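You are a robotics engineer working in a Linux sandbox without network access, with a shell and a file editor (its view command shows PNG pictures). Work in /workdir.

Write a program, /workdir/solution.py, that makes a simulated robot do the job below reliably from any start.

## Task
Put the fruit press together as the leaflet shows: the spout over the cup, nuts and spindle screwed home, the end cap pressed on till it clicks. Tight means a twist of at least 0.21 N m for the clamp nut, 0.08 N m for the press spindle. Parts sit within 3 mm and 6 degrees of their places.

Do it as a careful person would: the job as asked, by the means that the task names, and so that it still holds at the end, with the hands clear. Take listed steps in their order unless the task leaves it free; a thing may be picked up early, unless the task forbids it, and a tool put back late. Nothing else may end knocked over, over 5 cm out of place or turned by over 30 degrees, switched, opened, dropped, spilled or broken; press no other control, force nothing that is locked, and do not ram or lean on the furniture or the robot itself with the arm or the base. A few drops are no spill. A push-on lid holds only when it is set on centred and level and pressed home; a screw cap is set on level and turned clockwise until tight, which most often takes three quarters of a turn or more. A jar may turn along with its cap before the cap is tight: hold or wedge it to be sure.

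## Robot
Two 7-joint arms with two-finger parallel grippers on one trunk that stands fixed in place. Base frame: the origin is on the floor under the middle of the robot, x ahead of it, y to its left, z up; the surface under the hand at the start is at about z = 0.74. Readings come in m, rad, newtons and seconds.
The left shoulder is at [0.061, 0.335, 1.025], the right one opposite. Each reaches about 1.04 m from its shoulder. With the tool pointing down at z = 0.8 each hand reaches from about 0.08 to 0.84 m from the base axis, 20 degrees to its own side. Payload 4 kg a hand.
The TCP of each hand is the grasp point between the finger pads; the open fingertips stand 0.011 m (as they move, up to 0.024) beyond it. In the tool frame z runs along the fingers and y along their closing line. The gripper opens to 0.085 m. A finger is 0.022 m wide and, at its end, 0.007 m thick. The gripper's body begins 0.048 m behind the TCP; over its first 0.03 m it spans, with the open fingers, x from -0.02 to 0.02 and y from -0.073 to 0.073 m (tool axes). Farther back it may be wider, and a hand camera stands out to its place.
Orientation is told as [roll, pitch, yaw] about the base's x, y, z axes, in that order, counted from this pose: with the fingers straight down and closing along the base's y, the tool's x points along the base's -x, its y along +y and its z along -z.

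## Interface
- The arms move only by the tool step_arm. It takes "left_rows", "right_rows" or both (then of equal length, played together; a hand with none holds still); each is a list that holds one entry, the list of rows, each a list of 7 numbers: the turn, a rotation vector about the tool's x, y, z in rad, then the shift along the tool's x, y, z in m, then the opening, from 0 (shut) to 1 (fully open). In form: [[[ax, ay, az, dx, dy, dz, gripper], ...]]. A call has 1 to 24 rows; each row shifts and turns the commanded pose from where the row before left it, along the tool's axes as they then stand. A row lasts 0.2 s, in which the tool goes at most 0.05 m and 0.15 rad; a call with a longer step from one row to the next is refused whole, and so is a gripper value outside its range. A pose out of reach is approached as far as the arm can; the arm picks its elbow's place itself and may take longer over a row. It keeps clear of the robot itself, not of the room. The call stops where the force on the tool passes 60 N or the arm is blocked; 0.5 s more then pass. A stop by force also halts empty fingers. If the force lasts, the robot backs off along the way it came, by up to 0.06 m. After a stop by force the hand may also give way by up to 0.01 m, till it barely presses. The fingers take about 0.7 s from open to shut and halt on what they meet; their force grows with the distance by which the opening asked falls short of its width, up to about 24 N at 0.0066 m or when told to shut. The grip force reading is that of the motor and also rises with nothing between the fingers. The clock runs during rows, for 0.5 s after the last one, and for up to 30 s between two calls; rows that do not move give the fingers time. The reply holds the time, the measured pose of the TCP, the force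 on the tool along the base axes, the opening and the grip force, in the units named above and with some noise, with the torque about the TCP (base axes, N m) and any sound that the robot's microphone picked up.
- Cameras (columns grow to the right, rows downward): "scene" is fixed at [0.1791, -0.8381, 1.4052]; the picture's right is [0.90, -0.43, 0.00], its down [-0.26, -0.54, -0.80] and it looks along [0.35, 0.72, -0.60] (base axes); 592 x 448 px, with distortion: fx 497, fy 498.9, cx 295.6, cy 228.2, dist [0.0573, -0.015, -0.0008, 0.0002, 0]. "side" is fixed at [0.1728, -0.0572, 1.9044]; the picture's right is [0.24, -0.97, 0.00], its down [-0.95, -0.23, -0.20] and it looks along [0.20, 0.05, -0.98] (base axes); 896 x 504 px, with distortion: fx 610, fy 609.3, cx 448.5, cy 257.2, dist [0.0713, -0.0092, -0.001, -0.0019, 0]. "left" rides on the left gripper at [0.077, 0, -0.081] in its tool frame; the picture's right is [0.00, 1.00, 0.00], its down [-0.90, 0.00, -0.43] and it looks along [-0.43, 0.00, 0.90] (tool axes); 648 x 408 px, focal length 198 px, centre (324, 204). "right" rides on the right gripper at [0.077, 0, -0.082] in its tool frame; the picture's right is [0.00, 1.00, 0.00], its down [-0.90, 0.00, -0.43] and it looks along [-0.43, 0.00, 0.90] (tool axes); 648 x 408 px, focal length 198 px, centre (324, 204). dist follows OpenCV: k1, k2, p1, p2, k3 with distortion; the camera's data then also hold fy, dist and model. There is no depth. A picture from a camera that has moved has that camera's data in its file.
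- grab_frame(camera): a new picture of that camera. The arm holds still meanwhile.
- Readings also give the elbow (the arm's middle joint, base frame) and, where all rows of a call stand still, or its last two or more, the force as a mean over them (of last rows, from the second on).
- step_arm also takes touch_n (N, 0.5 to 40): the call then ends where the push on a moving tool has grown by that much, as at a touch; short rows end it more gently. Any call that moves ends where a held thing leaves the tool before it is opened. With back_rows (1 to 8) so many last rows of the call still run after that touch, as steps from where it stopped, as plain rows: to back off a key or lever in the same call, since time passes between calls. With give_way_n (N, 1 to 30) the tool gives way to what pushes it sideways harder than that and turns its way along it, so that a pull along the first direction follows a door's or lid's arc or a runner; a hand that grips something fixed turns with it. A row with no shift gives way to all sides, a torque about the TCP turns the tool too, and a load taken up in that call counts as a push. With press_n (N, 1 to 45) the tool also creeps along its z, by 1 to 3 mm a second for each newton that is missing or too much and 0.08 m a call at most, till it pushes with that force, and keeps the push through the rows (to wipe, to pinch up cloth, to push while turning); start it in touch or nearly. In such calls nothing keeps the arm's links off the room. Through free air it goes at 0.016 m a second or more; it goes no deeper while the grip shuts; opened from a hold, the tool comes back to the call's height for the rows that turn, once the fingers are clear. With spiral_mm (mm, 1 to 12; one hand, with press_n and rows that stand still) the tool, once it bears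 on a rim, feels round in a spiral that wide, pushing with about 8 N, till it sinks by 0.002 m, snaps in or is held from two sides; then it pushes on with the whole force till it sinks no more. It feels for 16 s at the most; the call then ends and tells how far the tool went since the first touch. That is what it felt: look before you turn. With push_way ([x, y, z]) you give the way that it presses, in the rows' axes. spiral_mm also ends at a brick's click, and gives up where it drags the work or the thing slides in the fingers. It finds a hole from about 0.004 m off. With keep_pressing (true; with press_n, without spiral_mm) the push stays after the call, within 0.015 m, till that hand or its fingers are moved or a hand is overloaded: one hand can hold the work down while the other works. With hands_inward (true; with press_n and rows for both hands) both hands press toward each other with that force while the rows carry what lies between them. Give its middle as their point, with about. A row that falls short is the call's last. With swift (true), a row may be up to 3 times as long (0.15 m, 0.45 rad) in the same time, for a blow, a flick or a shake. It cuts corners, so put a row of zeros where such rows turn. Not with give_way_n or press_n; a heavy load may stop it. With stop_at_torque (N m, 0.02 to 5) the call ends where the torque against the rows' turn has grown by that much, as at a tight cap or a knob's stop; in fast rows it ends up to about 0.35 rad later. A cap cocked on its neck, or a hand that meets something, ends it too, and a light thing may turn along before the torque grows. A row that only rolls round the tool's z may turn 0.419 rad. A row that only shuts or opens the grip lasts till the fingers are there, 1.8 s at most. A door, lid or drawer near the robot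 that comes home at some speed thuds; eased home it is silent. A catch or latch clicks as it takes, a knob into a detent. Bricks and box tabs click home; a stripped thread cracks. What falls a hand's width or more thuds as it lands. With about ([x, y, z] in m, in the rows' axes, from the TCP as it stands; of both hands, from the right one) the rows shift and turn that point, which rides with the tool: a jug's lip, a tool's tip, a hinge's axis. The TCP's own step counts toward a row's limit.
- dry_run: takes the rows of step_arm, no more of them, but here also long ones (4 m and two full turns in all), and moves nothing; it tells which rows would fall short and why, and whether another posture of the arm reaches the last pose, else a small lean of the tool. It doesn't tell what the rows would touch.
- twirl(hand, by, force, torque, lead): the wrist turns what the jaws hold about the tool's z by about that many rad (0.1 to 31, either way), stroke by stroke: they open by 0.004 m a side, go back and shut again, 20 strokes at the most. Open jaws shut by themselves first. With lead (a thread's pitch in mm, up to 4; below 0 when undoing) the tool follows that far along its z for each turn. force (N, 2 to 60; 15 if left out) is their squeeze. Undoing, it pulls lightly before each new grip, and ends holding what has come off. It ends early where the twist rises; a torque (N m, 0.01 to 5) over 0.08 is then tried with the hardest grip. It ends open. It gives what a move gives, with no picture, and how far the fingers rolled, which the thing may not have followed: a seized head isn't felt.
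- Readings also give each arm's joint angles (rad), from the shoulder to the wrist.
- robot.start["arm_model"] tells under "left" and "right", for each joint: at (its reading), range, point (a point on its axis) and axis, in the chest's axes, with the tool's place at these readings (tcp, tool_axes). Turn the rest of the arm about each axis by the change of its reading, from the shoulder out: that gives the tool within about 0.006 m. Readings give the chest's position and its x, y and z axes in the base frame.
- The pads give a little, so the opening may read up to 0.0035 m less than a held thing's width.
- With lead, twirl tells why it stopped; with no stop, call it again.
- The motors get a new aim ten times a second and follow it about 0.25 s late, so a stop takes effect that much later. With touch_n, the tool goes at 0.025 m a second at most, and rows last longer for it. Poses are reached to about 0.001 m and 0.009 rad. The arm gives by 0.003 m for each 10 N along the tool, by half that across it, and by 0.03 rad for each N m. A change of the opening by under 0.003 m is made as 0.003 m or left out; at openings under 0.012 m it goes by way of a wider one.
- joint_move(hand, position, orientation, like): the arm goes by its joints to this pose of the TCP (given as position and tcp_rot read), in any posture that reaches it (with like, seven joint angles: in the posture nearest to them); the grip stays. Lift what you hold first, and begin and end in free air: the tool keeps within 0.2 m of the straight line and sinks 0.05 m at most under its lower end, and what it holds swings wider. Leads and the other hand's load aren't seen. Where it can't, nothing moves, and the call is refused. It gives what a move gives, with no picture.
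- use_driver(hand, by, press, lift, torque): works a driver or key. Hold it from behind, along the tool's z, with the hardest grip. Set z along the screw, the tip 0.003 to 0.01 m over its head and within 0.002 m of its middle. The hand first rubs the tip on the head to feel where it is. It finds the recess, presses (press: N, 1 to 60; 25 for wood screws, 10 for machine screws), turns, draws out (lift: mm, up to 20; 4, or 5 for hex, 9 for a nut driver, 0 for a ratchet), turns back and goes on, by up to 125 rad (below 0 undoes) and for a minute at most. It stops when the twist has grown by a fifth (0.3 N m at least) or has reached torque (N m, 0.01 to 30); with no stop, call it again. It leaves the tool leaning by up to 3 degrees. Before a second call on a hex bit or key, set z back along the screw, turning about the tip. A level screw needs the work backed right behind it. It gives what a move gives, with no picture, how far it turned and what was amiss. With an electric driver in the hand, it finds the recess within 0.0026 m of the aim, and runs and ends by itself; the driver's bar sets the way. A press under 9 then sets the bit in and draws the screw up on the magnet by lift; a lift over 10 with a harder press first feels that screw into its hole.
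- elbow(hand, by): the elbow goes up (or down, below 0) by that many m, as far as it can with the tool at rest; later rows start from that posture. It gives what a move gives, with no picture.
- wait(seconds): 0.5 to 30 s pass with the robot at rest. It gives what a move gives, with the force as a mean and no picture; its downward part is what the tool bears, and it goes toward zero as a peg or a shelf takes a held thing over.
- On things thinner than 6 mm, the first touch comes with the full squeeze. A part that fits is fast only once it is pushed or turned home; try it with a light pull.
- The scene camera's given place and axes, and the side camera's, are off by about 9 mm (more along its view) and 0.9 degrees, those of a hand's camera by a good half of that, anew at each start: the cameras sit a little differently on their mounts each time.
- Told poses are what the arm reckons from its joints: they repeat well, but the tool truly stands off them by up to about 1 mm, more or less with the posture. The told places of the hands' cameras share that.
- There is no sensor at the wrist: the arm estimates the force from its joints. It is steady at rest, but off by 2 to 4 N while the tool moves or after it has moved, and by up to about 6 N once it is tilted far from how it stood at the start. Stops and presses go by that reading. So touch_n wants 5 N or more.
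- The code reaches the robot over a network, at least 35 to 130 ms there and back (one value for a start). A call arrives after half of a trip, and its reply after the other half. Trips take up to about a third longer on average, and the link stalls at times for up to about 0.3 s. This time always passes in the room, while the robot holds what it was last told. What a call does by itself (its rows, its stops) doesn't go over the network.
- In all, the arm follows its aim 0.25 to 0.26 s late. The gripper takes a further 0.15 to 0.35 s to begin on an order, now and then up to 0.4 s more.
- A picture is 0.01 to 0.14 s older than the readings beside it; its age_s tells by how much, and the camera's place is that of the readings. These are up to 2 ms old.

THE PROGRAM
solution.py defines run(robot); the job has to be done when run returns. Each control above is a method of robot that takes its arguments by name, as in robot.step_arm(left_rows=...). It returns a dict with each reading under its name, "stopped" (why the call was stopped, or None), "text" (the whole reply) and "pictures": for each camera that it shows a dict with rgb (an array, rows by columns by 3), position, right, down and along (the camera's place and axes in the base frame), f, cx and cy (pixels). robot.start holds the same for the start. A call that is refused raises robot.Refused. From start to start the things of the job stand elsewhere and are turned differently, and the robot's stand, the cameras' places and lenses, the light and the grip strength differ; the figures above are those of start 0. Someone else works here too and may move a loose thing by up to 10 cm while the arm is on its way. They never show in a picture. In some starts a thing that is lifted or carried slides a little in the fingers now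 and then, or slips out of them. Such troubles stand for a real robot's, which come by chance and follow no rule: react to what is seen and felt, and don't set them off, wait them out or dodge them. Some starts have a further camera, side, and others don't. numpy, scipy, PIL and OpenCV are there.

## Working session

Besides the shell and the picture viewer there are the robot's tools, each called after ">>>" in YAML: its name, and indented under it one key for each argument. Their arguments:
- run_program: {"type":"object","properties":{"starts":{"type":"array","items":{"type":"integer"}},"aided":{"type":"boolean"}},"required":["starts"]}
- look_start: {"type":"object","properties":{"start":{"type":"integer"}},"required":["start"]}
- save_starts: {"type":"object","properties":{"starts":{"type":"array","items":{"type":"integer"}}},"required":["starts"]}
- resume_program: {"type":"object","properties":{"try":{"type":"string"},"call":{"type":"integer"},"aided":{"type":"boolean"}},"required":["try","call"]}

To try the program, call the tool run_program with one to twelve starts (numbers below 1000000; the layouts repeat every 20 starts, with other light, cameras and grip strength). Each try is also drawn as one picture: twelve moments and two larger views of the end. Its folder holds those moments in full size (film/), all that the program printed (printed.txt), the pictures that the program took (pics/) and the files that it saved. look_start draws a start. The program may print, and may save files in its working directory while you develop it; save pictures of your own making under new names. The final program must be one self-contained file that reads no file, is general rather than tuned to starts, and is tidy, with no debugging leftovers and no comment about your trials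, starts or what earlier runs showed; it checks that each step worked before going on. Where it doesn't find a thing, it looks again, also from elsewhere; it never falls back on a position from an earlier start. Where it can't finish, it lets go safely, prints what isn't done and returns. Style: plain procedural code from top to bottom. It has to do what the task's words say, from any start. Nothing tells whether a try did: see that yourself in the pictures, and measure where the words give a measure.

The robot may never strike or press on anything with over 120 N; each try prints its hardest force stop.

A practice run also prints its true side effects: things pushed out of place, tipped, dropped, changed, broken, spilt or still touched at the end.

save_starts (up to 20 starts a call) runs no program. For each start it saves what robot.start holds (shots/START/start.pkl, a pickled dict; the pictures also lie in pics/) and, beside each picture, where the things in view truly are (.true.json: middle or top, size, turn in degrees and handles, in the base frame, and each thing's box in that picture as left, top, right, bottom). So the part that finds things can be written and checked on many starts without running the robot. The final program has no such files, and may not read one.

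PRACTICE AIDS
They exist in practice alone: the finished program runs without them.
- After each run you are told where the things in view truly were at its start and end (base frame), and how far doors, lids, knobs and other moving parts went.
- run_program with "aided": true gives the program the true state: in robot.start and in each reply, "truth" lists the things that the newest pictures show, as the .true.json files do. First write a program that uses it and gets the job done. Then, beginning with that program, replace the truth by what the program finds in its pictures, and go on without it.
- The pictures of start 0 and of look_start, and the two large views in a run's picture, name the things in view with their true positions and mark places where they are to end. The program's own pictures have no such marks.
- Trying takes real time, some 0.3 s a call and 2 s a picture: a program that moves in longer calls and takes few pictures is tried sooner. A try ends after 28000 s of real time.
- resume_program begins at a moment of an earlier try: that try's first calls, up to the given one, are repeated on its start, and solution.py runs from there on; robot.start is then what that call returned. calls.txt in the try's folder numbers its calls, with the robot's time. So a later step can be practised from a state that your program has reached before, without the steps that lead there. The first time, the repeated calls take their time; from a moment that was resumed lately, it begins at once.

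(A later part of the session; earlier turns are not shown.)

```bash
cd /workdir && cat src/30_calibrate.py src/40_shapes.py
```

```text
# ---------------------------------------------------------------- calibration

def from_above(view):
    """The picture as a camera in the same place would take it looking straight down, x down and y to the right."""
    middle = np.round(PLAN_FOCUS * 0.4 * view.C[:2, 2]) - PLAN_SIZE / 2
    slopes = (np.stack(np.mgrid[:PLAN_SIZE, :PLAN_SIZE], -1) + middle) / PLAN_FOCUS
    points = view.c + 0.3 * np.dstack([slopes, -np.ones(slopes.shape[:2])])
    pixels = project(view, points).astype(np.float32)
    return Record(tone=cv2.remap(view.tone, pixels, None, cv2.INTER_CUBIC), valid=shown(view, points),
                  pixels=pixels, slopes=slopes)


def features(view):
    plan = from_above(view)
    grey = (plan.tone.mean(2) ** 2 * 190).clip(0, 255).astype(np.uint8)
    sift = cv2.SIFT_create(1500, contrastThreshold=0.02, enable_precise_upscale=True)
    keys, codes = sift.detectAndCompute(grey, cv2.erode(plan.valid.astype(np.uint8), np.ones((9, 9))))
    return sample(plan.pixels, np.array([[key.pt for key in keys] + [(0, 0)]]))[0, :-1], codes


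def matches(views):
    found, pairs = [features(view) for view in views], []
    for i, j in zip(*np.triu_indices(len(views), 1)):
        if norm(views[i].c - views[j].c) > 0.04 and min(len(found[i][0]), len(found[j][0])) > 5:
            good = [a for a, b in cv2.BFMatcher().knnMatch(found[i][1], found[j][1], k=2)
                    if a.distance < 0.7 * b.distance]
            if len(good) > 5:
                pairs.append((views[i], views[j], found[i][0][[a.queryIdx for a in good]],
                              found[j][0][[a.trainIdx for a in good]]))
    return pairs


def ray_misses(a, b, in_a, in_b):
    """By how many pixels the rays of matched features miss each other."""
    stride = unit(b.c - a.c)
    across_a, across_b = np.cross(stride, rays(a, in_a)), np.cross(stride, rays(b, in_b))
    return a.f * np.sum(across_a * rays(b, in_b), 1) / np.hypot(norm(across_a), norm(across_b))


def find_pads(views):
    """A corner of each finger pad, in space and in the picture, from pictures with the same opening."""
    view = views[0]
    edges = edge_field(np.mean([v.tone for v in views], 0), view.clear > 0)
    corners, pixels = [], []
    for side in (1, -1):
        path = np.array([(11, 7.5, 0.9), (11, 0.25, 0.9), (-11, 0.25, 0.9), (-11, 0.25, -20)]) * MM
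        path = (path + [0, view.width / 2, tip_reach(view.width)]) * [1, side, 1]
        at, across = picture_normals(view, *path_points(view.p + path @ view.R.T, 1.2 * MM))
        shift = np.zeros(2)
        for step in (0.7, 0.05):
            shifts = shift + step * np.stack(np.mgrid[-45:46, -45:46], -1).reshape(-1, 2)
            shift = shifts[np.sum(sample(edges, at + shifts[:, None]) * doubled(across), (1, 2)).argmax()]
        corners.append(view.p + view.R @ path[1])
        pixels.append(project(view, corners[-1]) + shift)
    return np.array(corners), np.array(pixels)


def calibrate(hand, views):
    """Find how the camera sits on the hand. Returns the points in space that the pictures agree on."""
    def misses(seat, corners, pixels):
        for view in views:
            seat_camera(view, seat)
        near = np.tile((project(views[0], corners) - pixels).ravel() / 2, 100)
        return np.concatenate([ray_misses(*pair) for pair in pairs] + [near, seat * 20])

    pairs, seat = matches(views), np.zeros(6)
    for scale in (5, 1.5, 0.4):
        seat = least_squares(misses, seat, args=find_pads(views), loss="cauchy", f_scale=scale, x_scale=MM).x
    S.seat[hand] = seat
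    points = [np.zeros((0, 3))]
    for a, b, in_a, in_b in pairs:
        ray_a, ray_b = rays(a, in_a), rays(b, in_b)
        across = np.cross(ray_a, ray_b)
        depth = np.sum(np.cross(b.c - a.c, ray_b) * across, 1) / (norm(across) ** 2 + 1e-12)
        good = (abs(ray_misses(a, b, in_a, in_b)) < 0.6) & (norm(across) > 0.15) & (depth > 0.1) & (depth < 0.7)
        points.append((a.c + depth[:, None] * ray_a)[good])
    return np.vstack(points)


# ---------------------------------------------------------------- what the parts look like

def turned(*corners, at=(0, 0, 0), lobes=(0, 0.0)):
    """A round body from the (radius, height) corners of its section, listed anticlockwise."""
    section = np.array(corners, float)
    solid = np.zeros((int(section[:, 1].max() * 4) + 6, int(section[:, 0].max() * 4) + 6), np.uint8)
    cv2.fillPoly(solid, [(section * 4 + [0, 1]).astype(np.int32)], 1)
    return Record(section=section, solid=cv2.erode(solid, np.ones((5, 5))) > 0, at=np.array(at, float), lobes=lobes)


def block(low, high):
    return Record(section=None, low=np.array(low, float), high=np.array(high, float), at=np.zeros(3))


def buried(shape, points):
    """Which of these points, in millimetres in the part's frame, lie well inside it."""
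    found = np.zeros(points.shape[:-1], bool)
    for body in shape.bodies:
        p = points - body.at
        if body.section is None:
            found |= np.all((p > body.low + 0.5) & (p < body.high - 0.5), -1)
        else:
            rows, columns = body.solid.shape
            found |= body.solid[(p[..., 2] * 4 + 1).clip(0, rows - 1).astype(int),
                                (np.hypot(p[..., 0], p[..., 1]) * 4).clip(0, columns - 1).astype(int)]
    return found


def ring_points(body, radius, height, count):
    angle = np.arange(count) * 2 * PI / count
    lobes, depth = body.lobes

    def at(angle):
        return heading(angle) * (radius * (1 + depth * np.cos(lobes * angle)))[:, None] + UP * height + body.at

    return at(angle), unit(at(angle + 0.01) - at(angle - 0.01))


def shape_of(*bodies):
    """Collect the sharp edges of these bodies, their rounded flanks and a cloud of points on their skin."""
    edges, flanks, skin = [], [np.zeros((0, 7))], []
    for body in bodies:
        if body.section is None:
            (x0, y0, z0), (x1, y1, z1) = body.low + body.at, body.high + body.at
            for z in (z0, z1):
                edges.append(path_points(np.array([(x0, y0, z), (x1, y0, z), (x1, y1, z), (x0, y1, z), (x0, y0, z)]), 6))
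            skin.append(np.stack(np.meshgrid(np.linspace(x0, x1, int(x1 - x0) // 4 + 2),
                                             np.linspace(y0, y1, int(y1 - y0) // 4 + 2), [z0, z1]), -1).reshape(-1, 3))
            continue
        for a, b in zip(body.section, np.roll(body.section, -1, 0)):
            if a[0] > 0 and (len(body.section) > 2 or a[0] < b[0]):
                edges.append(ring_points(body, *a, 6 * int(np.clip(a[0] / 3 + 0.5, 1, 10))))
            spots = np.vstack([a, path_points([a, b], 3)[0]])
            skin += [ring_points(body, r, h, int(r * 1.6) + 1)[0] for r, h in spots]
            if b[1] - a[1] > 3 and a[0] > 0:
                flanks.append([(*body.at, r, h, *unit(b - a)) for r, h in spots[1:]])
    shape = Record(bodies=bodies, points=np.vstack([e[0] for e in edges]), along=np.vstack([e[1] for e in edges]),
                   flanks=np.vstack(flanks), skin=np.vstack(skin) * MM)
    shape.radius, shape.height = norm(shape.skin[:, :2]).max(), shape.skin[:, 2].max()
    return shape


def outline(shape, eye):
    """The edge points that an eye sees, and the way the edge runs at each; all in the part's frame."""
    eye = eye / MM
    centre, (radius, height, outward, upward) = shape.flanks[:, :3], shape.flanks[:, 3:].T
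    to_eye = eye - centre
    cosine = (radius + outward / upward * (to_eye[:, 2] - height)) / (norm(to_eye[:, :2]) + 1e-6)
    points, along = [shape.points], [shape.along]
    for side in (1, -1):
        way = heading(np.arctan2(to_eye[:, 1], to_eye[:, 0]) + side * np.arccos(cosine.clip(-1, 1)))
        points.append((centre + way * radius[:, None] + UP * height[:, None])[abs(cosine) < 1])
        along.append((way * outward[:, None] + UP * upward[:, None])[abs(cosine) < 1])
    points, along = np.vstack(points), np.vstack(along)
    sight = unit(eye - points)
    steps = np.cumsum(np.linspace(0.8, 2.4, 20 + int(shape.radius / MM + shape.height / MM / 2)))
    seen = ~buried(shape, points[:, None] + steps[:, None] * sight[:, None]).any(1)
    seen &= norm(np.cross(sight, along)) > 0.25
    return points[seen] * MM, along[seen]


def post(x):
    return turned((0, 15), (14.8, 15), (11.2, 95), (4, 95), (4, 194), (3, 195), (0, 195), at=(x, 0, 0))


def hole(radius, height, x=0, lobes=(0, 0.0)):
    return turned((radius, height), (radius + 0.01, height), at=(x, 0, 0), lobes=lobes)


def tube(radius, height):
    return turned((6, 0), (radius, 0), (radius, height), (6, height), (4.4, height - 1.6), (4.4, 1.6))


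SHAPES = {
    "board": shape_of(block((-139.4, -139.4, 0), (139.4, 139.4, 10))),
    "base": shape_of(block((-104.6, -124.6, 0), (104.6, 64.6, 13)), post(82), post(-82),
                     turned((0, 15), (40, 15), (40, 53), (37.5, 55), (0, 55)),
                     turned((23.5, 15), (28, 15), (25.7, 18), at=(0, -93, 0))),
    "cup": shape_of(turned((0, 0), (22, 0), (26, 36), (23.4, 36), (19.5, 4), (0, 4))),
    "tray": shape_of(turned((41, 0), (46, 0), (46, 8), (56, 8), (56, 28), (53, 28), (53, 12), (0, 12), (0, 7), (41, 7)),
                     block((-11, -84, 8.5), (11, -54, 20.5))),
    "basket": shape_of(turned((39.25, 0), (42, 0), (42, 55), (39.25, 55))),
    "strainer": shape_of(turned((0, 0), (38, 0), (38, 4.3), (7, 4.3), (7, 18), (4.75, 20), (0, 20))),
    "plunger": shape_of(turned((0, 0), (37.5, 0), (37.5, 8), (13, 8), (13, 68.5), (11, 70), (0, 70))),
    "sleeve": shape_of(tube(11, 60)),
    "yoke": shape_of(block((-98, -17, 0), (98, 17, 15.3)), hole(4.3, 16, -82), hole(7.3, 16), hole(4.3, 16, 82)),
    "washer": shape_of(tube(12, 8)),
    "nut": shape_of(turned((3.9, 0), (9, 0), (9, 6), (15.5, 6), (15.5, 18.6), (3.9, 19))),
    "spindle": shape_of(turned((0, 0), (4.5, 0), (4.5, 12), (6, 12), (6, 35), (14, 35), (14, 51), (5.7, 51),
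                               (5.7, 63), (3, 63), (3, 73), (0, 73))),
    "wheel": shape_of(turned((0, 0), (27.7, 0), (27.7, 11.7), (0, 11.7), lobes=(6, -0.025)), hole(6, 12, 0, (6, 0.06))),
    "cap": shape_of(turned((0, 0), (9, 0), (9, 13.4), (5, 18), (0, 18))),
    "stand": shape_of(turned((7.25, 0), (18, 0), (18, 36), (7.25, 36))),
}

KEYED = ("board", "base", "yoke", "tray")  # all other things are round, so their turn doesn't matter

# In the order of search: the least score, the least and greatest lightness, and the ranges of warmth and greenness.
LOOKS = {
    "board": (0.25, 0.6, 1.0, (0.15, 0.5), (-0.05, 0.1)),
    "base": (0.35, 0.3, 0.8, (-0.5, 0.1), (0.1, 0.5)),
    "yoke": (0.45, 0.3, 0.8, (-0.5, 0.1), (0.1, 0.5)),
    "wheel": (0.40, 0.3, 0.8, (0.4, 2.0), (-0.8, -0.15)),
    "plunger": (0.38, 0.8, 1.3, (-0.12, 0.18), (-0.06, 0.06)),
    "strainer": (0.34, 0.6, 1.1, (-0.15, 0.12), (-0.07, 0.05)),
    "basket": (0.35, 0.35, 1.0, (-0.15, 0.55), (-0.08, 0.1)),
    "tray": (0.22, 0.45, 1.1, (-0.15, 0.2), (-0.07, 0.07)),
    "cup": (0.38, 0.55, 1.0, (-0.02, 0.32), (-0.05, 0.1)),
    "stand": (0.30, 0.4, 0.9, (0.25, 0.9), (-0.08, 0.12)),
    "washer": (0.25, 0.3, 1.1, (0.24, 1.5), (0.04, 0.4)),
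    "nut": (0.26, 0.0, 0.63, (-0.15, 0.45), (-0.08, 0.1)),
    "cap": (0.33, 0.0, 0.58, (-0.15, 1.0), (-0.08, 0.22)),
    "sleeve": (0.34, 0.45, 1.1, (-0.15, 0.55), (-0.06, 0.1)),
    "spindle": (0.20, 0.45, 1.1, (-0.15, 0.33), (-0.06, 0.08)),
}


# ---------------------------------------------------------------- fitting a part to pictures

def part_at(kind, p, axes):
    return Record(kind=kind, shape=SHAPES[kind], p=np.array(p, float), R=np.array(axes), score=0.0)


def middle_of(part):
    return part.p + part.R[:, 2] * part.shape.height / 2


def skin_of(part):
    return part.p + part.shape.skin @ part.R.T


def tilt_of(part):
    return np.arccos(np.clip(part.R[2, 2], -1, 1))


def carried(frame, part):
    """Where a part is in the room, given its place in the frame of a tool or of another part."""
    return part_at(part.kind, frame.p + frame.R @ part.p, frame.R @ part.R)


def relative(frame, part):
    return part_at(part.kind, (part.p - frame.p) @ frame.R, frame.R.T @ part.R)


def hides(part, eye, points):
    """Which of these points the part hides from the eye."""
    points, eye = (points - part.p) @ part.R, (eye - part.p) @ part.R
    sight, shape = unit(eye - points), part.shape
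    box = np.array([[-shape.radius, -shape.radius, 0], [shape.radius, shape.radius, shape.height]])
    ends = (box[:, None] - points) / np.where(abs(sight) < 1e-6, 1e-6, sight)
    first, last = ends.min(0).max(1).clip(MM), ends.max(0).min(1)
    found = last > first
    steps = np.linspace(first[found], last[found], 12 + int(shape.height / MM / 1.5), axis=1)
    found[found] = buried(shape, (points[found, None] + steps[..., None] * sight[found, None]) / MM).any(1)
    return found


def edges_in(view, part, blockers=()):
    """The part's edge points that show in this picture, and the way the edge runs at each."""
    points, along = outline(part.shape, (view.c - part.p) @ part.R)
    points, along = part.p + points @ part.R.T, along @ part.R.T
    seen = shown(view, points)
    for other in (*view.blockers, *blockers):
        seen[seen] = ~hides(other, view.c, points[seen])
    return points[seen], along[seen]


def fit(part, views, free, reach=3 * MM, edges_of=edges_in):
    """Move a copy of the part till its edges lie on those in the pictures, and score the match from 0 to 1.

    free gives the freedom of shift along and turn about each axis: 0 holds it, 1 leaves it loose."""
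    part, notches = part_at(part.kind, part.p, part.R), np.linspace(-3, 3, 31)
    loose = np.array(free) * np.repeat([0.01, 0.3], 3)
    for blur in (reach, reach / 3):
        middle, rates, offsets, strengths = middle_of(part), [], [], []
        for view in views:
            points, along = edges_of(view, part)
            if len(points) > 5:
                at, across = picture_normals(view, points, along)
                rate = np.sum((project(view, points[:, None] + 0.0001 * np.eye(3)) - at[:, None])
                              * across[:, None], 2) / 0.0001
                offset = np.maximum(blur * norm(rate), 0.9)[:, None] * notches
                found = sample(view.edges, at[:, None] + offset[..., None] * across[:, None])
                rates.append(np.hstack([rate, np.cross(points - middle, rate)]) * loose)
                offsets.append(offset)
                strengths.append(np.sum(found * doubled(across)[:, None], 2))
        if not rates:
            return part
        rates, offsets, strengths = np.vstack(rates), np.vstack(offsets), np.vstack(strengths)
        pull, step = strengths.clip(0) ** 2, np.zeros(6)
        for share in np.linspace(1, 0.3, 10):
            width = np.maximum(share * offsets[:, -1:] / 3, 0.7)
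            weights = pull * np.exp(-0.5 * ((offsets - (rates @ step)[:, None]) / width) ** 2)
            aim = np.sum(weights * offsets, 1) / (weights.sum(1) + 1e-9)
            trust = weights.max(1)[:, None]
            step = np.linalg.solve(rates.T @ (trust * rates) + 3 * np.eye(6), (trust * rates).T @ aim)
        moved = turn(step[3:] * loose[3:])
        part.p, part.R = middle + step[:3] * loose[:3] + moved @ (part.p - middle), moved @ part.R
    nearby = np.exp(-0.5 * ((offsets - (rates @ step)[:, None]) / 0.5) ** 2) + 1e-9
    part.score = np.sum(np.sum(nearby * strengths, 1) / nearby.sum(1)) / (len(rates) + 10)
    return part
```

```bash
cd /workdir && cat src/50_search.py src/60_plan.py
```

```text
# ---------------------------------------------------------------- searching the table

def survey_stack(views, low, high):
    """For each height over this patch of table, the edges and the colours that the pictures agree on."""
    size = np.ceil((np.array(high) - low) / CELL).astype(int)
    edges, tones = np.zeros((LAYERS, *size, 3), np.float32), np.zeros((LAYERS // 3, *size, 3), np.float32)
    for view in views:
        plan = from_above(view)
        weight = plan.valid / (1 + np.sum(plan.slopes ** 2, 2)) ** 3 / (view.c[2] - S.table) ** 2
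        weight = weight[..., None].astype(np.float32)
        fields = np.dstack([edge_field(plan.tone, plan.valid, 0.9) * weight, weight]), plan.tone * weight
        for k in range(LAYERS):
            drop = view.c[2] - S.table - k * LAYER
            if drop < 0.05:
                break
            scale, corner = CELL / drop * PLAN_FOCUS, ((low - view.c[:2]) / drop - plan.slopes[0, 0]) * PLAN_FOCUS
            for layers, field in zip((edges, tones), fields):
                if k < len(layers):
                    layers[k] += cv2.warpAffine(field, np.array([[scale, 0, corner[1]], [0, scale, corner[0]]]),
                                                tuple(size[::-1]), flags=cv2.INTER_LINEAR | cv2.WARP_INVERSE_MAP)
    tones /= edges[:len(tones), ..., 2:] + 1e-6
    odd = []
    for tone in tones:
        change = tone - cv2.medianBlur((tone * 200).clip(0, 255).astype(np.uint8), 45) / 200
        odd.append(np.minimum(1, 2 * norm(change) + 6 * abs(change[..., 0] - change[..., 2])).astype(np.float32))
    return Record(low=np.array(low), tones=tones, odd=odd,
                  edges=np.moveaxis(edges[..., :2] / (edges[..., 2:] + 0.5), 3, 1).copy())


def rests(kind, lying):
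    """The ways a thing can rest on the table or a board: on its side, or else upright or leaning on a board's edge."""
    shape, floors = SHAPES[kind], (0, BOARD_THICKNESS)
    if lying:
        ways = [(turn(PI / 2 * heading(a)), floor) for a in np.arange(40) * PI / 20 for floor in floors]
    elif kind == "board":
        ways = [(spin(yaw), 0) for yaw in np.arange(75) * PI / 150]
    elif kind == "base":
        ways = [(spin(yaw), 0) for yaw in np.arange(100) * PI / 50]
    elif kind == "yoke":
        ways = [(spin(yaw), floor) for yaw in np.arange(72) * PI / 72 for floor in floors]
    else:
        tilts = np.arcsin((BOARD_THICKNESS / shape.radius / np.array([1.1, 1.8])).clip(0, 0.8))
        ways = [(np.eye(3), floor) for floor in floors]
        ways += [(turn(tilt * heading(a)), 0) for tilt in tilts for a in np.arange(8) * PI / 4
                 if shape.height < 2 * shape.radius + MM]
    return [part_at(kind, [0, 0, S.table + floor - (shape.skin @ axes[2]).min()], axes) for axes, floor in ways]


def edge_taps(way, stack):
    """Two sets of (image, offset, weight) that add up how well edges of either direction fit a thing resting so."""
    points, along = outline(way.shape, way.R[2])
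    points, along = points @ way.R.T + way.p - UP * S.table, along @ way.R.T
    layers = np.round(points[:, 2] / LAYER).clip(0).astype(int)
    lengthwise = abs(unit(along[:, :2]) @ unit(way.R[:2, 0])) > 0.7
    for group in (lengthwise, ~lengthwise):
        keep = np.flatnonzero(group & (layers < LAYERS) & (norm(along[:, :2]) > 0.5))
        keep = keep[np.linspace(0, len(keep) - 1, min(len(keep), 24)).astype(int)]
        yield [(image, points[n], -weight / (len(keep) + 3))
               for n in keep for image, weight in zip(stack.edges[layers[n]], doubled(unit(along[n, 1::-1])))]


def blot_taps(way, stack):
    """The same for a thing on its side, whose glints drown its edges: it stands out, and the ground beside it doesn't."""
    image = stack.odd[min(int((way.p[2] - S.table) / LAYER), len(stack.odd) - 1)]
    axis, across = way.R[:, 2], np.cross(UP, way.R[:, 2])
    heights = np.linspace(0.05, 0.95, 10) * way.shape.height
    radii = [norm(way.shape.skin[abs(way.shape.skin[:, 2] - h) < 2 * MM, :2]).max() for h in heights]
    for side in (1, -1):
        taps = [(image, h * axis + side * offset * across, weight / 10) for h, r in zip(heights, radii)
                for offset, weight in ((0.6 * r, 1), (r + 5 * MM, -0.6))]
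        yield taps + [(image, axis * (way.shape.height / 2 + side * (way.shape.height / 2 + 6 * MM)), -0.15)]


def guesses(kind, stack, lying, allowed, count):
    """The allowed places that look most like this thing."""
    ways, margin = rests(kind, lying), int((SHAPES[kind].radius + SHAPES[kind].height) / CELL) + 10
    rows, columns = allowed.shape
    best, which = np.zeros((rows, columns), np.float32), np.zeros((rows, columns), int)
    for n, way in enumerate(ways):
        score, centre = 1, middle_of(way) * [1, 1, 0]
        for taps in (blot_taps if lying else edge_taps)(way, stack):
            total = np.zeros((rows + 2 * margin, columns + 2 * margin), np.float32)
            for image, offset, weight in taps:
                i, j = margin - np.round((offset - centre)[:2] / CELL).astype(int)
                patch = total[i:i + rows, j:j + columns]
                cv2.scaleAdd(image, float(weight), patch, patch)
            score = score * total[margin:-margin, margin:-margin].clip(0)
        which[score > best] = n
        best = np.maximum(best, score)
    peaks = np.argwhere((best == cv2.dilate(best, np.ones((9, 9)))) & (best > 0) & allowed)
    found = []
    for i, j in peaks[np.argsort(-best[tuple(peaks.T)])[:count]]:
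        way = ways[which[i, j]]
        place = np.append(stack.low + CELL * np.array([i, j]) - middle_of(way)[:2], 0)
        found.append(part_at(kind, way.p + place, way.R))
        found[-1].score = np.sqrt(best[i, j])
    return found


def colour_of(part, views):
    """The lightness, warmth and greenness of the part's upper side."""
    skin = skin_of(part)
    skin = skin[np.linspace(0, len(skin) - 1, 300).astype(int)]
    inward = skin + 1.5 * MM * unit(middle_of(part) - skin) * [1, 1, 0]
    tones = [np.zeros((0, 3))]
    for view in views:
        sight = unit(view.c - skin) * 2 * MM
        behind = buried(part.shape, (skin[:, None] + sight[:, None] * np.arange(1, 20)[:, None] - part.p) @ part.R / MM)
        tones.append(sample(view.tone, project(view, inward)[None])[0][shown(view, skin) & ~behind.any(1)])
    red, green, blue = np.median(np.vstack(tones + [np.ones((1, 3))]), 0)
    light = (red + green + blue) / 3
    return np.array([light, (red - blue) / light, (green - (red + blue) / 2) / light])


def nearest_views(views, point, count=7):
    return sorted((v for v in views if shown(v, point)), key=lambda v: norm((v.c - point) * [1, 1, 0.7]))[:count]


def floor_under(points):
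    """The height of the table or board under each point."""
    height = np.full(points.shape[:-1], S.table)
    for board in S.boards:
        height[abs((points - board.p) @ board.R[:, :2]).max(-1) < BOARD_SIDE / 2] = S.table + BOARD_THICKNESS
    return height


def laid_flat(part):
    """The part stood upright or laid on its side, whichever is nearer, on the surface under it if that is close."""
    axis = unit(part.R[:, 2] * [1, 1, 0]) if tilt_of(part) > 1.2 else UP
    flat = part_at(part.kind, middle_of(part) - axis * part.shape.height / 2, turn(lean_of(axis)) @ spin(yaw_of(part.R)))
    floor = S.table if part.kind == "board" else floor_under(middle_of(part)[None])[0]
    gap = skin_of(flat)[:, 2].min() - floor - MM * (part.kind == "spindle" and axis is UP)
    if abs(gap) < 0.007:
        flat.p[2] -= gap
    return flat, abs(gap) < 0.007


def refit(part, views):
    """Fit a loose part; it is taken to rest flat unless the pictures clearly say otherwise."""
    turns = part.kind in KEYED or tilt_of(part) > 1.2
    loose = fit(part, views, [1, 1, 0.3, *[0.2 if tilt_of(part) > 1.2 else 1] * 2, turns])
    flat, resting = laid_flat(loose)
    flat = fit(flat, views, [1, 1, 0 if resting else 0.3, 0, 0, turns])
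    core = flat.p + (flat.shape.skin - 2 * MM * unit(flat.shape.skin * [1, 1, 0])) @ flat.R.T
    sunk = part.kind != "board" and (floor_under(core) - core[:, 2]).max() > 0.005
    return flat if flat.score > (1.1 if sunk else 0.9) * loose.score else loose


def leanings(part):
    """The ways in which a thing that reaches over a board's edge may lean on it."""
    skin, ways = skin_of(part), []
    over = floor_under(skin) > S.table
    if part.kind not in ("board", "base") and 0 < over.mean() < 0.8:
        hinge = unit(np.cross(UP, skin[~over].mean(0) - skin[over].mean(0)))
        for tilt in np.arcsin((BOARD_THICKNESS / part.shape.radius / np.array([1.1, 1.4, 2])).clip(0, 0.8)):
            axes = turn(tilt * hinge) @ spin(yaw_of(part.R))
            way = part_at(part.kind, middle_of(part) - axes[:, 2] * part.shape.height / 2, axes)
            way.p[2] += (floor_under(skin_of(way)) - skin_of(way)[:, 2]).max()
            ways.append(way)
    return ways


def settle(guess, views):
    """Fit a part from a rough guess, which doesn't tell which way a spout points or which end is which."""
    if tilt_of(guess) > 1.2:
        return max((refit(way, views) for way in (guess, end_for_end(guess))), key=score_of)
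    if guess.kind == "tray":
        tray = fit(guess, views, [1, 1, 0.3, 1, 1, 0])
        guess = max((fit(part_at("tray", tray.p, tray.R @ spin(yaw)), views[:4], [0, 0, 0, 0, 0, 0.3], edges_of=spout_in)
                     for yaw in np.arange(30) * PI / 15), key=score_of)
    part = refit(guess, views)
    return max([part] + [refit(way, views) for way in leanings(part)], key=score_of)


def end_for_end(part):
    return part_at(part.kind, 2 * middle_of(part) - part.p, part.R * [1, -1, -1])


def spout_in(view, tray):
    points, along = edges_in(view, tray)
    keep = (points - tray.p) @ tray.R[:, 1] < -0.057
    return points[keep], along[keep]


def score_of(part):
    return part.score


def footprint(part):
    return cv2.convexHull(skin_of(part)[:, :2].astype(np.float32))[:, 0]


def paint(mask, low, polygon, value):
    cv2.fillConvexPoly(mask, np.round((polygon - low) / CELL)[:, ::-1].astype(np.int32), value)


def find(kind, count, views, stack, others):
    """Up to so many things of this kind in the stack's patch of table, apart from the others."""
    least, darkest, lightest, warmth, greenness = LOOKS[kind]
    allowed, found = np.zeros(stack.odd[0].shape, np.uint8), []
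    paint(allowed, stack.low, S.table_top, 1)
    paint(allowed, stack.low, S.behind_leaflet, 0)
    for lying in (False, True)[:1 if kind in KEYED + ("strainer", "wheel", "stand") else 2]:
        for other in others + found:
            if lying or (kind, other.kind) != ("spindle", "stand"):
                paint(allowed, stack.low, footprint(other), 0)
        candidates = []
        for guess in guesses(kind, stack, lying, allowed > 0, count + 3):
            near = nearest_views(views, middle_of(guess))
            part = settle(guess, near)
            light, warm, green = colour_of(part, near)
            if darkest < light < lightest and warmth[0] < warm < warmth[1] and greenness[0] < green < greenness[1]:
                candidates.append(part)
        for part in sorted(candidates, key=score_of, reverse=True):
            apart = all(norm(middle_of(part) - middle_of(other)) > max(1.4 * part.shape.radius, 0.6 * part.shape.height)
                        for other in found)
            if apart and len(found) < count and part.score > least * (0.7 if lying else 1):
                found.append(part)
        if len(found) == count:
            break
    return found


def map_table(stack):
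    """Outline the table top: the largest patch that is white, wooden or green."""
    light = stack.tones[0].mean(2) + 1e-6
    warm, green = (stack.tones[0][..., 0] - stack.tones[0][..., 2]) / light, 1.5 * (stack.tones[0][..., 1] / light - 1)
    top = (light > 0.84) & (abs(warm) < 0.08) | (light > 0.66) & (abs(warm - 0.33) < 0.15) | (green > 0.1)
    top = cv2.morphologyEx(top.astype(np.uint8), cv2.MORPH_OPEN, np.ones((9, 9)))
    outlines = cv2.findContours(top, cv2.RETR_EXTERNAL, cv2.CHAIN_APPROX_SIMPLE)[0]
    S.table_top = cv2.convexHull(max(outlines, key=cv2.contourArea))[:, 0, ::-1] * CELL + stack.low


def map_leaflet(cloud):
    """The leaflet is the large sloping plane among the points that the pictures agree on."""
    cloud = cloud[(cloud[:, 2] > S.table + 0.03) & (cloud[:, 2] < S.table + 0.32)]
    trios = cloud[np.random.default_rng(0).integers(len(cloud), size=(600, 3))]
    normals = unit(np.cross(trios[:, 1] - trios[:, 0], trios[:, 2] - trios[:, 0]))
    near = abs(np.sum((cloud[:, None] - trios[:, 0]) * normals, 2)) < 4 * MM
    sheet = cloud[near[:, (near.sum(0) * (abs(normals[:, 2]) < 0.85) * (norm(normals) > 0.5)).argmax()]]
    centre = sheet.mean(0)
    normal = np.linalg.svd(sheet - centre, full_matrices=False)[2][2]
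    across = unit(np.cross(UP, normal))
    slope = np.cross(normal, across)
    left, right = np.percentile((sheet - centre) @ across, [0.5, 99.5]) + [-0.017, 0.017]
    foot = (S.table - centre[2]) / slope[2]
    top = max(((sheet - centre) @ slope).max() + 0.03, foot + LEAFLET_HEIGHT)
    u, v = np.meshgrid(np.linspace(left, right, 45), np.linspace(foot, top, 32))
    S.leaflet = (centre + u[..., None] * across + v[..., None] * slope).reshape(-1, 3)
    S.behind_leaflet = np.array([centre + u * across + v * slope for u, v in (
        (left, foot), (right, foot), (right, top + 0.3), (left, top + 0.3))])[:, :2]


def find_all(views, stack, wanted, known):
    found = []
    for kind in LOOKS:
        if kind in wanted:
            found += find(kind, wanted.count(kind), views, stack, known + found)
    return found


# ---------------------------------------------------------------- keeping clear

def press_parts(base):
    return [base] + [carried(base, part) for part in S.mounted]


def obstacles(*ignored):
    """The highest known point over each small cell of the table."""
    things = S.boards + S.loose + [S.base] + [carried(S.base, part) for part in S.mounted if part.kind not in ignored]
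    points = np.vstack([skin_of(thing) for thing in things if thing not in ignored] + [S.leaflet] + S.bumps)
    points = points[np.argsort(-points[:, 2])]
    return points[np.unique(np.round(points[:, :2] / 0.003) @ [10000, 1], return_index=True)[1]]


def rise_needed(at, boxes, points):
    """How far these boxes, borne by a tool at this pose, must rise to be above everything; below 0 if they are."""
    corners = at.p + corners_of(boxes).reshape(-1, 3) @ at.R.T
    rise = (floor_under(corners) - corners[:, 2]).max()
    low, high = corners.min(0) + (rise + 1e-4) * UP, corners.max(0) + UP
    local = (points[np.all((points > low) & (points < high), 1)] - at.p) @ at.R
    upward = np.where(abs(at.R[2]) < 1e-6, 1e-6, at.R[2])
    for box in boxes:
        ends = (local - box[:, None]) / upward
        enter, leave = ends.min(0).max(1), ends.max(0).min(1)
        rise = leave[leave > enter].max(initial=rise)
    return rise


def room_beside(at, widths, points):
    """The gap, up to 12 mm, that the hand keeps to all sides on its way down to this pose; None if it hits."""
    boxes, room = np.vstack([hand_boxes(width) for width in widths]), None
    for gap in np.array([0, 1.5, 3, 5, 8, 12]) * MM:
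        raised = shifted(at, UP * gap * np.sin(norm(at.lean)))
        if rise_needed(raised, boxes + gap * np.array([[-1, -1, 0], [1, 1, 0]]), points) > 0:
            break
        room = gap
    return room


def safe_height(hand, at, points, gap=0.012):
    """The least height at which the hand, in this attitude, and what it holds clear everything by the gap."""
    boxes = np.vstack([hand_boxes(S.jaw[hand]), hand_boxes(jaw_width(hand))[:2]])
    if S.held:
        skin = skin_of(S.held)
        boxes = np.vstack([boxes, [[skin.min(0), skin.max(0)]]])
    return at.p[2] + rise_needed(at, boxes + gap * np.array([[-1], [1]]), points)


def travel(hand, goal):
    """Go to this pose on a low path over all that is in the way, rising and sinking straight at its ends."""
    start, points = S.aim[hand], obstacles()
    path = [start] + line(start, goal, 0.025)
    heights = np.array([safe_height(hand, at, points) for at in path])
    if norm((goal.p - start.p)[:2]) > 0.12:
        # A loose thing may have been moved since it was seen, so pass over the tallest one wherever it may be.
        tallest = max([middle_of(part)[2] + part.shape.height / 2 for part in S.loose], default=S.table) - S.table
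        heights = np.maximum(heights, [safe_height(hand, at, points[:0]) + tallest - BOARD_THICKNESS for at in path])
    if not S.held:
        heights = np.maximum(heights, [at.p[2] for at in path])
    heights = np.max([heights, np.append(heights[1:], goal.p[2]), np.append(start.p[2], heights[:-1])], 0)
    heights = np.minimum(np.maximum.accumulate(heights), np.maximum.accumulate(heights[::-1])[::-1])
    go(hand, *[at_height(at, height) for at, height in zip(path, heights)], goal)


def wrist_offset(hand, at):
    return at.p - WRIST_TO_TCP * at.R[:, 2] - SHOULDER[hand]


def unwound(hand, at):
    """The same pose with its yaw counted so that the last joint is in its range, and that joint's angle."""
    x, y, _ = wrist_offset(hand, at)
    middle = SIDE[hand] * PI + np.arctan2(y, x)
    return pose(at.p, middle + wrap(at.yaw - middle), at.lean), wrap(at.yaw - middle)


def strain(hand, at, above):
    """A cost for how awkward this pose is for the arm, which also has to get so far above it."""
    nearest, farthest = sorted(norm(wrist_offset(hand, shifted(at, UP * height))) for height in (0, above))
    joint = unwound(hand, at)[1]
    if nearest < LEAST_REACH or farthest > MOST_REACH or abs(joint) > 2.8:
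        return np.inf
    tried = sum(by == hand and norm(at.p - other.p) < 0.03 and norm(at.R - other.R).max() < 0.5 for by, other in S.failed)
    return (6 * norm(at.lean) ** 2 + 0.1 * joint ** 2 + 2 * tried
            + 30 * max(0, farthest - MOST_REACH + 0.045) + 30 * max(0, LEAST_REACH + 0.07 - nearest))


def viewpoint(hand, at):
    """The nearest pose to this one that is clear of everything and well in reach."""
    points = obstacles()
    for _ in range(30):
        at = at_height(at, max(at.p[2], safe_height(hand, at, points, 0.014)))
        offset = wrist_offset(hand, at)
        excess = norm(offset) - np.clip(norm(offset), LEAST_REACH + 0.03, MOST_REACH - 0.015)
        if abs(excess) < MM:
            break
        at = shifted(at, -excess * unit(offset * [1, 1, 0]))
    return at


# ---------------------------------------------------------------- choosing a grip

# In millimetres: the grip's distance from the axis, its height, how far the fingertips go past it, the width there.
# Further grips only serve to get a thing out of a tight place.
GRIPS = {
    "cup": [(0, 30, 14, 51)],
    "tray": [(54.5, 22, 7.5, 3)],
    "basket": [(40.6, 48, 10, 3)],
    "strainer": [(0, 12, 5.5, 14)],
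    "plunger": [(0, 58, 10, 26)],
    "sleeve": [(0, 45, 8, 22)],
    "yoke": [(0, 8, 6, 34)],
    "washer": [(0, 4, 2.7, 24)],
    "nut": [(0, 12.5, 7.5, 31)],
    "spindle": [(0, 43, 6, 28), (0, 19, 6, 12), (0, 64, 6, 11)],
    "wheel": [(0, 6, 4, 55)],
    "cap": [(0, 8, 4, 18)],
}


def tool_for(hand, part, held):
    """The tool pose at which a part, lying so in the tool's frame, is at this place in the room."""
    axes = part.R @ held.R.T
    return unwound(hand, pose_from(part.p - axes @ held.p, axes, 0))[0]


def grip_on(kind, number, wall, roll, pitch, shallow=0, aside=0):
    """A way to hold a part: turned about its axis by roll and tipped about the closing line by pitch."""
    radius, height, depth, width = np.array(GRIPS[kind][number]) * MM
    tool = Record(R=spin(roll) @ turn([0, pitch, 0]) @ TOOL_DOWN)
    tool.p = spin(roll) @ [0, wall * radius, height] + tool.R @ [aside, 0, depth - shallow - tip_reach(width)]
    return Record(held=relative(tool, part_at(kind, [0, 0, 0], np.eye(3))), roll=roll, pitch=pitch, width=width,
                  number=number, style=(number, wall, pitch, shallow, aside, roll * (kind in KEYED)),
                  cost=4 * shallow / depth + (abs(aside) / 0.006) ** 0.5 + abs(pitch) + 3 * number)


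def grips_for(part):
    """All grips worth weighing. A part that leans far is taken with the closing line level."""
    hinge, tilt = lean_of(part.R[:, 2]) @ part.R, tilt_of(part)
    first = 0 if part.kind in KEYED else np.arctan2(hinge[1], hinge[0]) - PI / 2
    rolls = np.arange(0, 24, 12 if part.kind == "yoke" or tilt > 0.45 else 1) * PI / 12
    for number, (radius, *_) in enumerate(GRIPS[part.kind][:None if tilt > 1.2 else 1]):
        for wall, roll in itertools.product((1, -1) if radius else (1,), rolls):
            if part.kind == "tray" and wall * np.cos(roll) < -0.75:
                continue
            if tilt > 0.3 and abs(np.sin(roll)) < 0.01:
                ways = itertools.product(np.arange(-6, 7) * PI / 12, (0, 2, 4), (0, -4, 4, -7, 7))
            elif part.kind == "yoke":
                ways = itertools.product((0, -0.3, 0.3), (0, 4), (0, -25, 25))
            else:
                ways = [(0, 0, 0), (0, 2, 0), (0, 6, 0)] + [(pitch, shallow, 0) for pitch in (-0.3, 0.3) for shallow in (0, 3)]
            for pitch, shallow, aside in ways:
                if shallow < GRIPS[part.kind][number][2]:
                    yield grip_on(part.kind, number, wall, first + roll, pitch, shallow * MM, aside * MM)


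def cheapest(options, finish):
    """The best of these options; finish() adds the costs that are slow to work out, given what would be too much."""
    best = Record(cost=np.inf)
    for option in sorted(options, key=lambda option: option.cost):
        if option.cost >= best.cost:
            break
        option.cost += finish(option, best.cost - option.cost)
        best = option if option.cost < best.cost else best
    return best


def crowding(at, widths, points):
    room = room_beside(at, widths, points)
    return np.inf if room is None else 6 / (room / MM + 1.5) - 6 / 13.5


def placings(goal, grip):
    """The ways in which a part in this grip may be turned at this goal. A flat part may be set down tipped."""
    part, kind = goal.part, goal.part.kind
    if kind in KEYED and goal.seat:
        return [part_at(kind, part.p, part.R @ spin(yaw)) for yaw in ((0, PI) if kind == "yoke" else (0,))]
    flat = part.shape.height < part.shape.radius and abs(grip.pitch) > 0.2 and kind not in KEYED
    tipped = turn([0, -np.clip(grip.pitch, -0.85, 0.85) * flat, 0]) @ spin(-grip.roll * (kind not in KEYED))
    rise = UP * flat * -(part.shape.skin @ tipped[2]).min()
    stride = 12 if tilt_of(part) > 1.2 else 1 if goal.seat else 2
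    return [part_at(kind, part.p + rise, part.R @ spin(k * PI / 12) @ tipped) for k in range(0, 24, stride)]


def best_place(hand, grip, goals, points):
    """The best of these goals for a part in this grip, and the tool's pose there."""
    def finish(option, limit):
        cost = crowding(option.at, [grip.width + 0.012], points)
        if not option.seat and room_at(skin_of(carried(option.at, grip.held))[::9], points).min() < 0.006:
            return np.inf
        return cost if cost >= limit or in_reach(hand, shifted(option.at, UP * option.above), option.at) else np.inf

    options = []
    for goal in goals:
        for at in (tool_for(hand, place, grip.held) for place in placings(goal, grip)):
            options.append(Record(seat=goal.seat, at=at, above=goal.above, cost=goal.cost + strain(hand, at, goal.above)))
    return cheapest(options, finish)


def room_at(spots, points):
    """How far each spot is from any thing, from a board's edge and from the rim of the table's known part."""
    hull = cv2.convexHull(np.vstack([footprint(thing) for thing in S.boards + [S.base]]))
    rims = [board.p + board.shape.points * MM @ board.R.T for board in S.boards]
    taken = cKDTree(np.vstack(rims + [points[points[:, 2] > floor_under(points) + 0.003]])[:, :2])
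    return np.minimum(taken.query(spots[:, :2])[0], [cv2.pointPolygonTest(hull, spot, True) for spot in spots[:, :2]])


def free_spots(radius, points):
    """Well spread level places among the things on the table, each with the room that it leaves round this radius."""
    spots = np.mgrid[[slice(low, high, 0.015) for low, high in TABLE_PATCH.T] + [slice(0, 1)]].reshape(3, -1).T
    spots[:, 2] = floor_under(spots)
    rooms, chosen = np.minimum(room_at(spots, points) - radius, 0.04), []
    for n in np.argsort(-rooms, kind="stable")[:np.sum(rooms > min(0.008, 0.04 - radius))]:
        if all(norm(spots[n] - spot) > 0.05 for _, spot in chosen):
            chosen.append((rooms[n], spots[n]))
    return chosen


def stopovers(part, giver, takers, points):
    """Goals on the table where one hand can leave the part for another: upright, or else lying a handier way."""
    def ease(hand, spot):
        at = pose(spot + 0.05 * UP, 0)
        return strain(hand, pose(at.p, -unwound(hand, at)[1]), 0.06)

    upright, lying = [], []
    for room, spot in free_spots(max(part.shape.radius, part.shape.height / 2), points):
        taker = min(takers, key=lambda hand: ease(hand, spot))
        cost = 8 + 60 * (0.04 - room) + 3 * norm(spot - part.p) + ease(giver, spot) + ease(taker, spot)
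        if part.kind != "spindle":
            upright.append(Record(part=part_at(part.kind, spot, np.eye(3)), seat=None, above=0.04, cost=cost))
        if tilt_of(part) > 1.2:
            axis = spin(-SIDE[taker] * 0.9) @ unit((SHOULDER[taker] - spot) * [1, 1, 0])
            axes = np.stack([-UP, np.cross(UP, axis), axis], 1)
            place = part_at(part.kind, spot - axis * part.shape.height / 2 + UP * part.shape.radius, axes)
            lying.append(Record(part=place, seat=None, above=0.04, cost=cost + 12))
    return [goal for goals in (upright, lying) for goal in sorted(goals, key=lambda goal: goal.cost)[:6]]


def plan_move(part, seats):
    """Choose the hand, the grip and the goal for this part: one of the seats, or else a stopover on the table."""
    def finish(move, limit):
        grip, hand = move.grip, move.hand
        crowd, move.opening = min((crowding(move.at, [grip.width, grip.width + extra], around) + (0.021 - extra) * 100,
                                   grip.width + extra) for extra in (0.021, 0.011))
        if crowd >= limit:
            return np.inf
        if (hand, grip.style) not in places:
            slanted = part.kind == "spindle" or (part.kind in ("sleeve", "yoke") and tilt_of(part) < 0.1)
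            direct = grip.number == 0 and (grip.pitch == 0 or slanted)
            places[hand, grip.style] = best_place(hand, grip, seats + spots[hand] if direct else spots[hand], there)
        move.goal = places[hand, grip.style]
        if crowd + move.goal.cost >= limit or not in_reach(hand, shifted(move.at, UP * 0.06), move.at):
            return np.inf
        return crowd + move.goal.cost

    around, there, plain = obstacles(part), obstacles(part, "basket"), grip_on(part.kind, 0, 1, 0, 0)
    takers = [hand for hand in SIDE if best_place(hand, plain, seats, there).cost < np.inf]
    spots, places, moves = {hand: stopovers(part, hand, takers or SIDE, around) for hand in SIDE}, {}, []
    for way in (part, end_for_end(part)) if part.kind in ("sleeve", "washer") else (part,):
        for grip in grips_for(way) if tilt_of(way) < 2 else ():
            if (way.R @ grip.held.R.T)[2, 2] < -0.6:
                for hand in SIDE:
                    at = tool_for(hand, way, grip.held)
                    moves.append(Record(hand=hand, part=way, grip=grip, at=at, cost=grip.cost + strain(hand, at, 0.06)))
    return cheapest(moves, finish)
```

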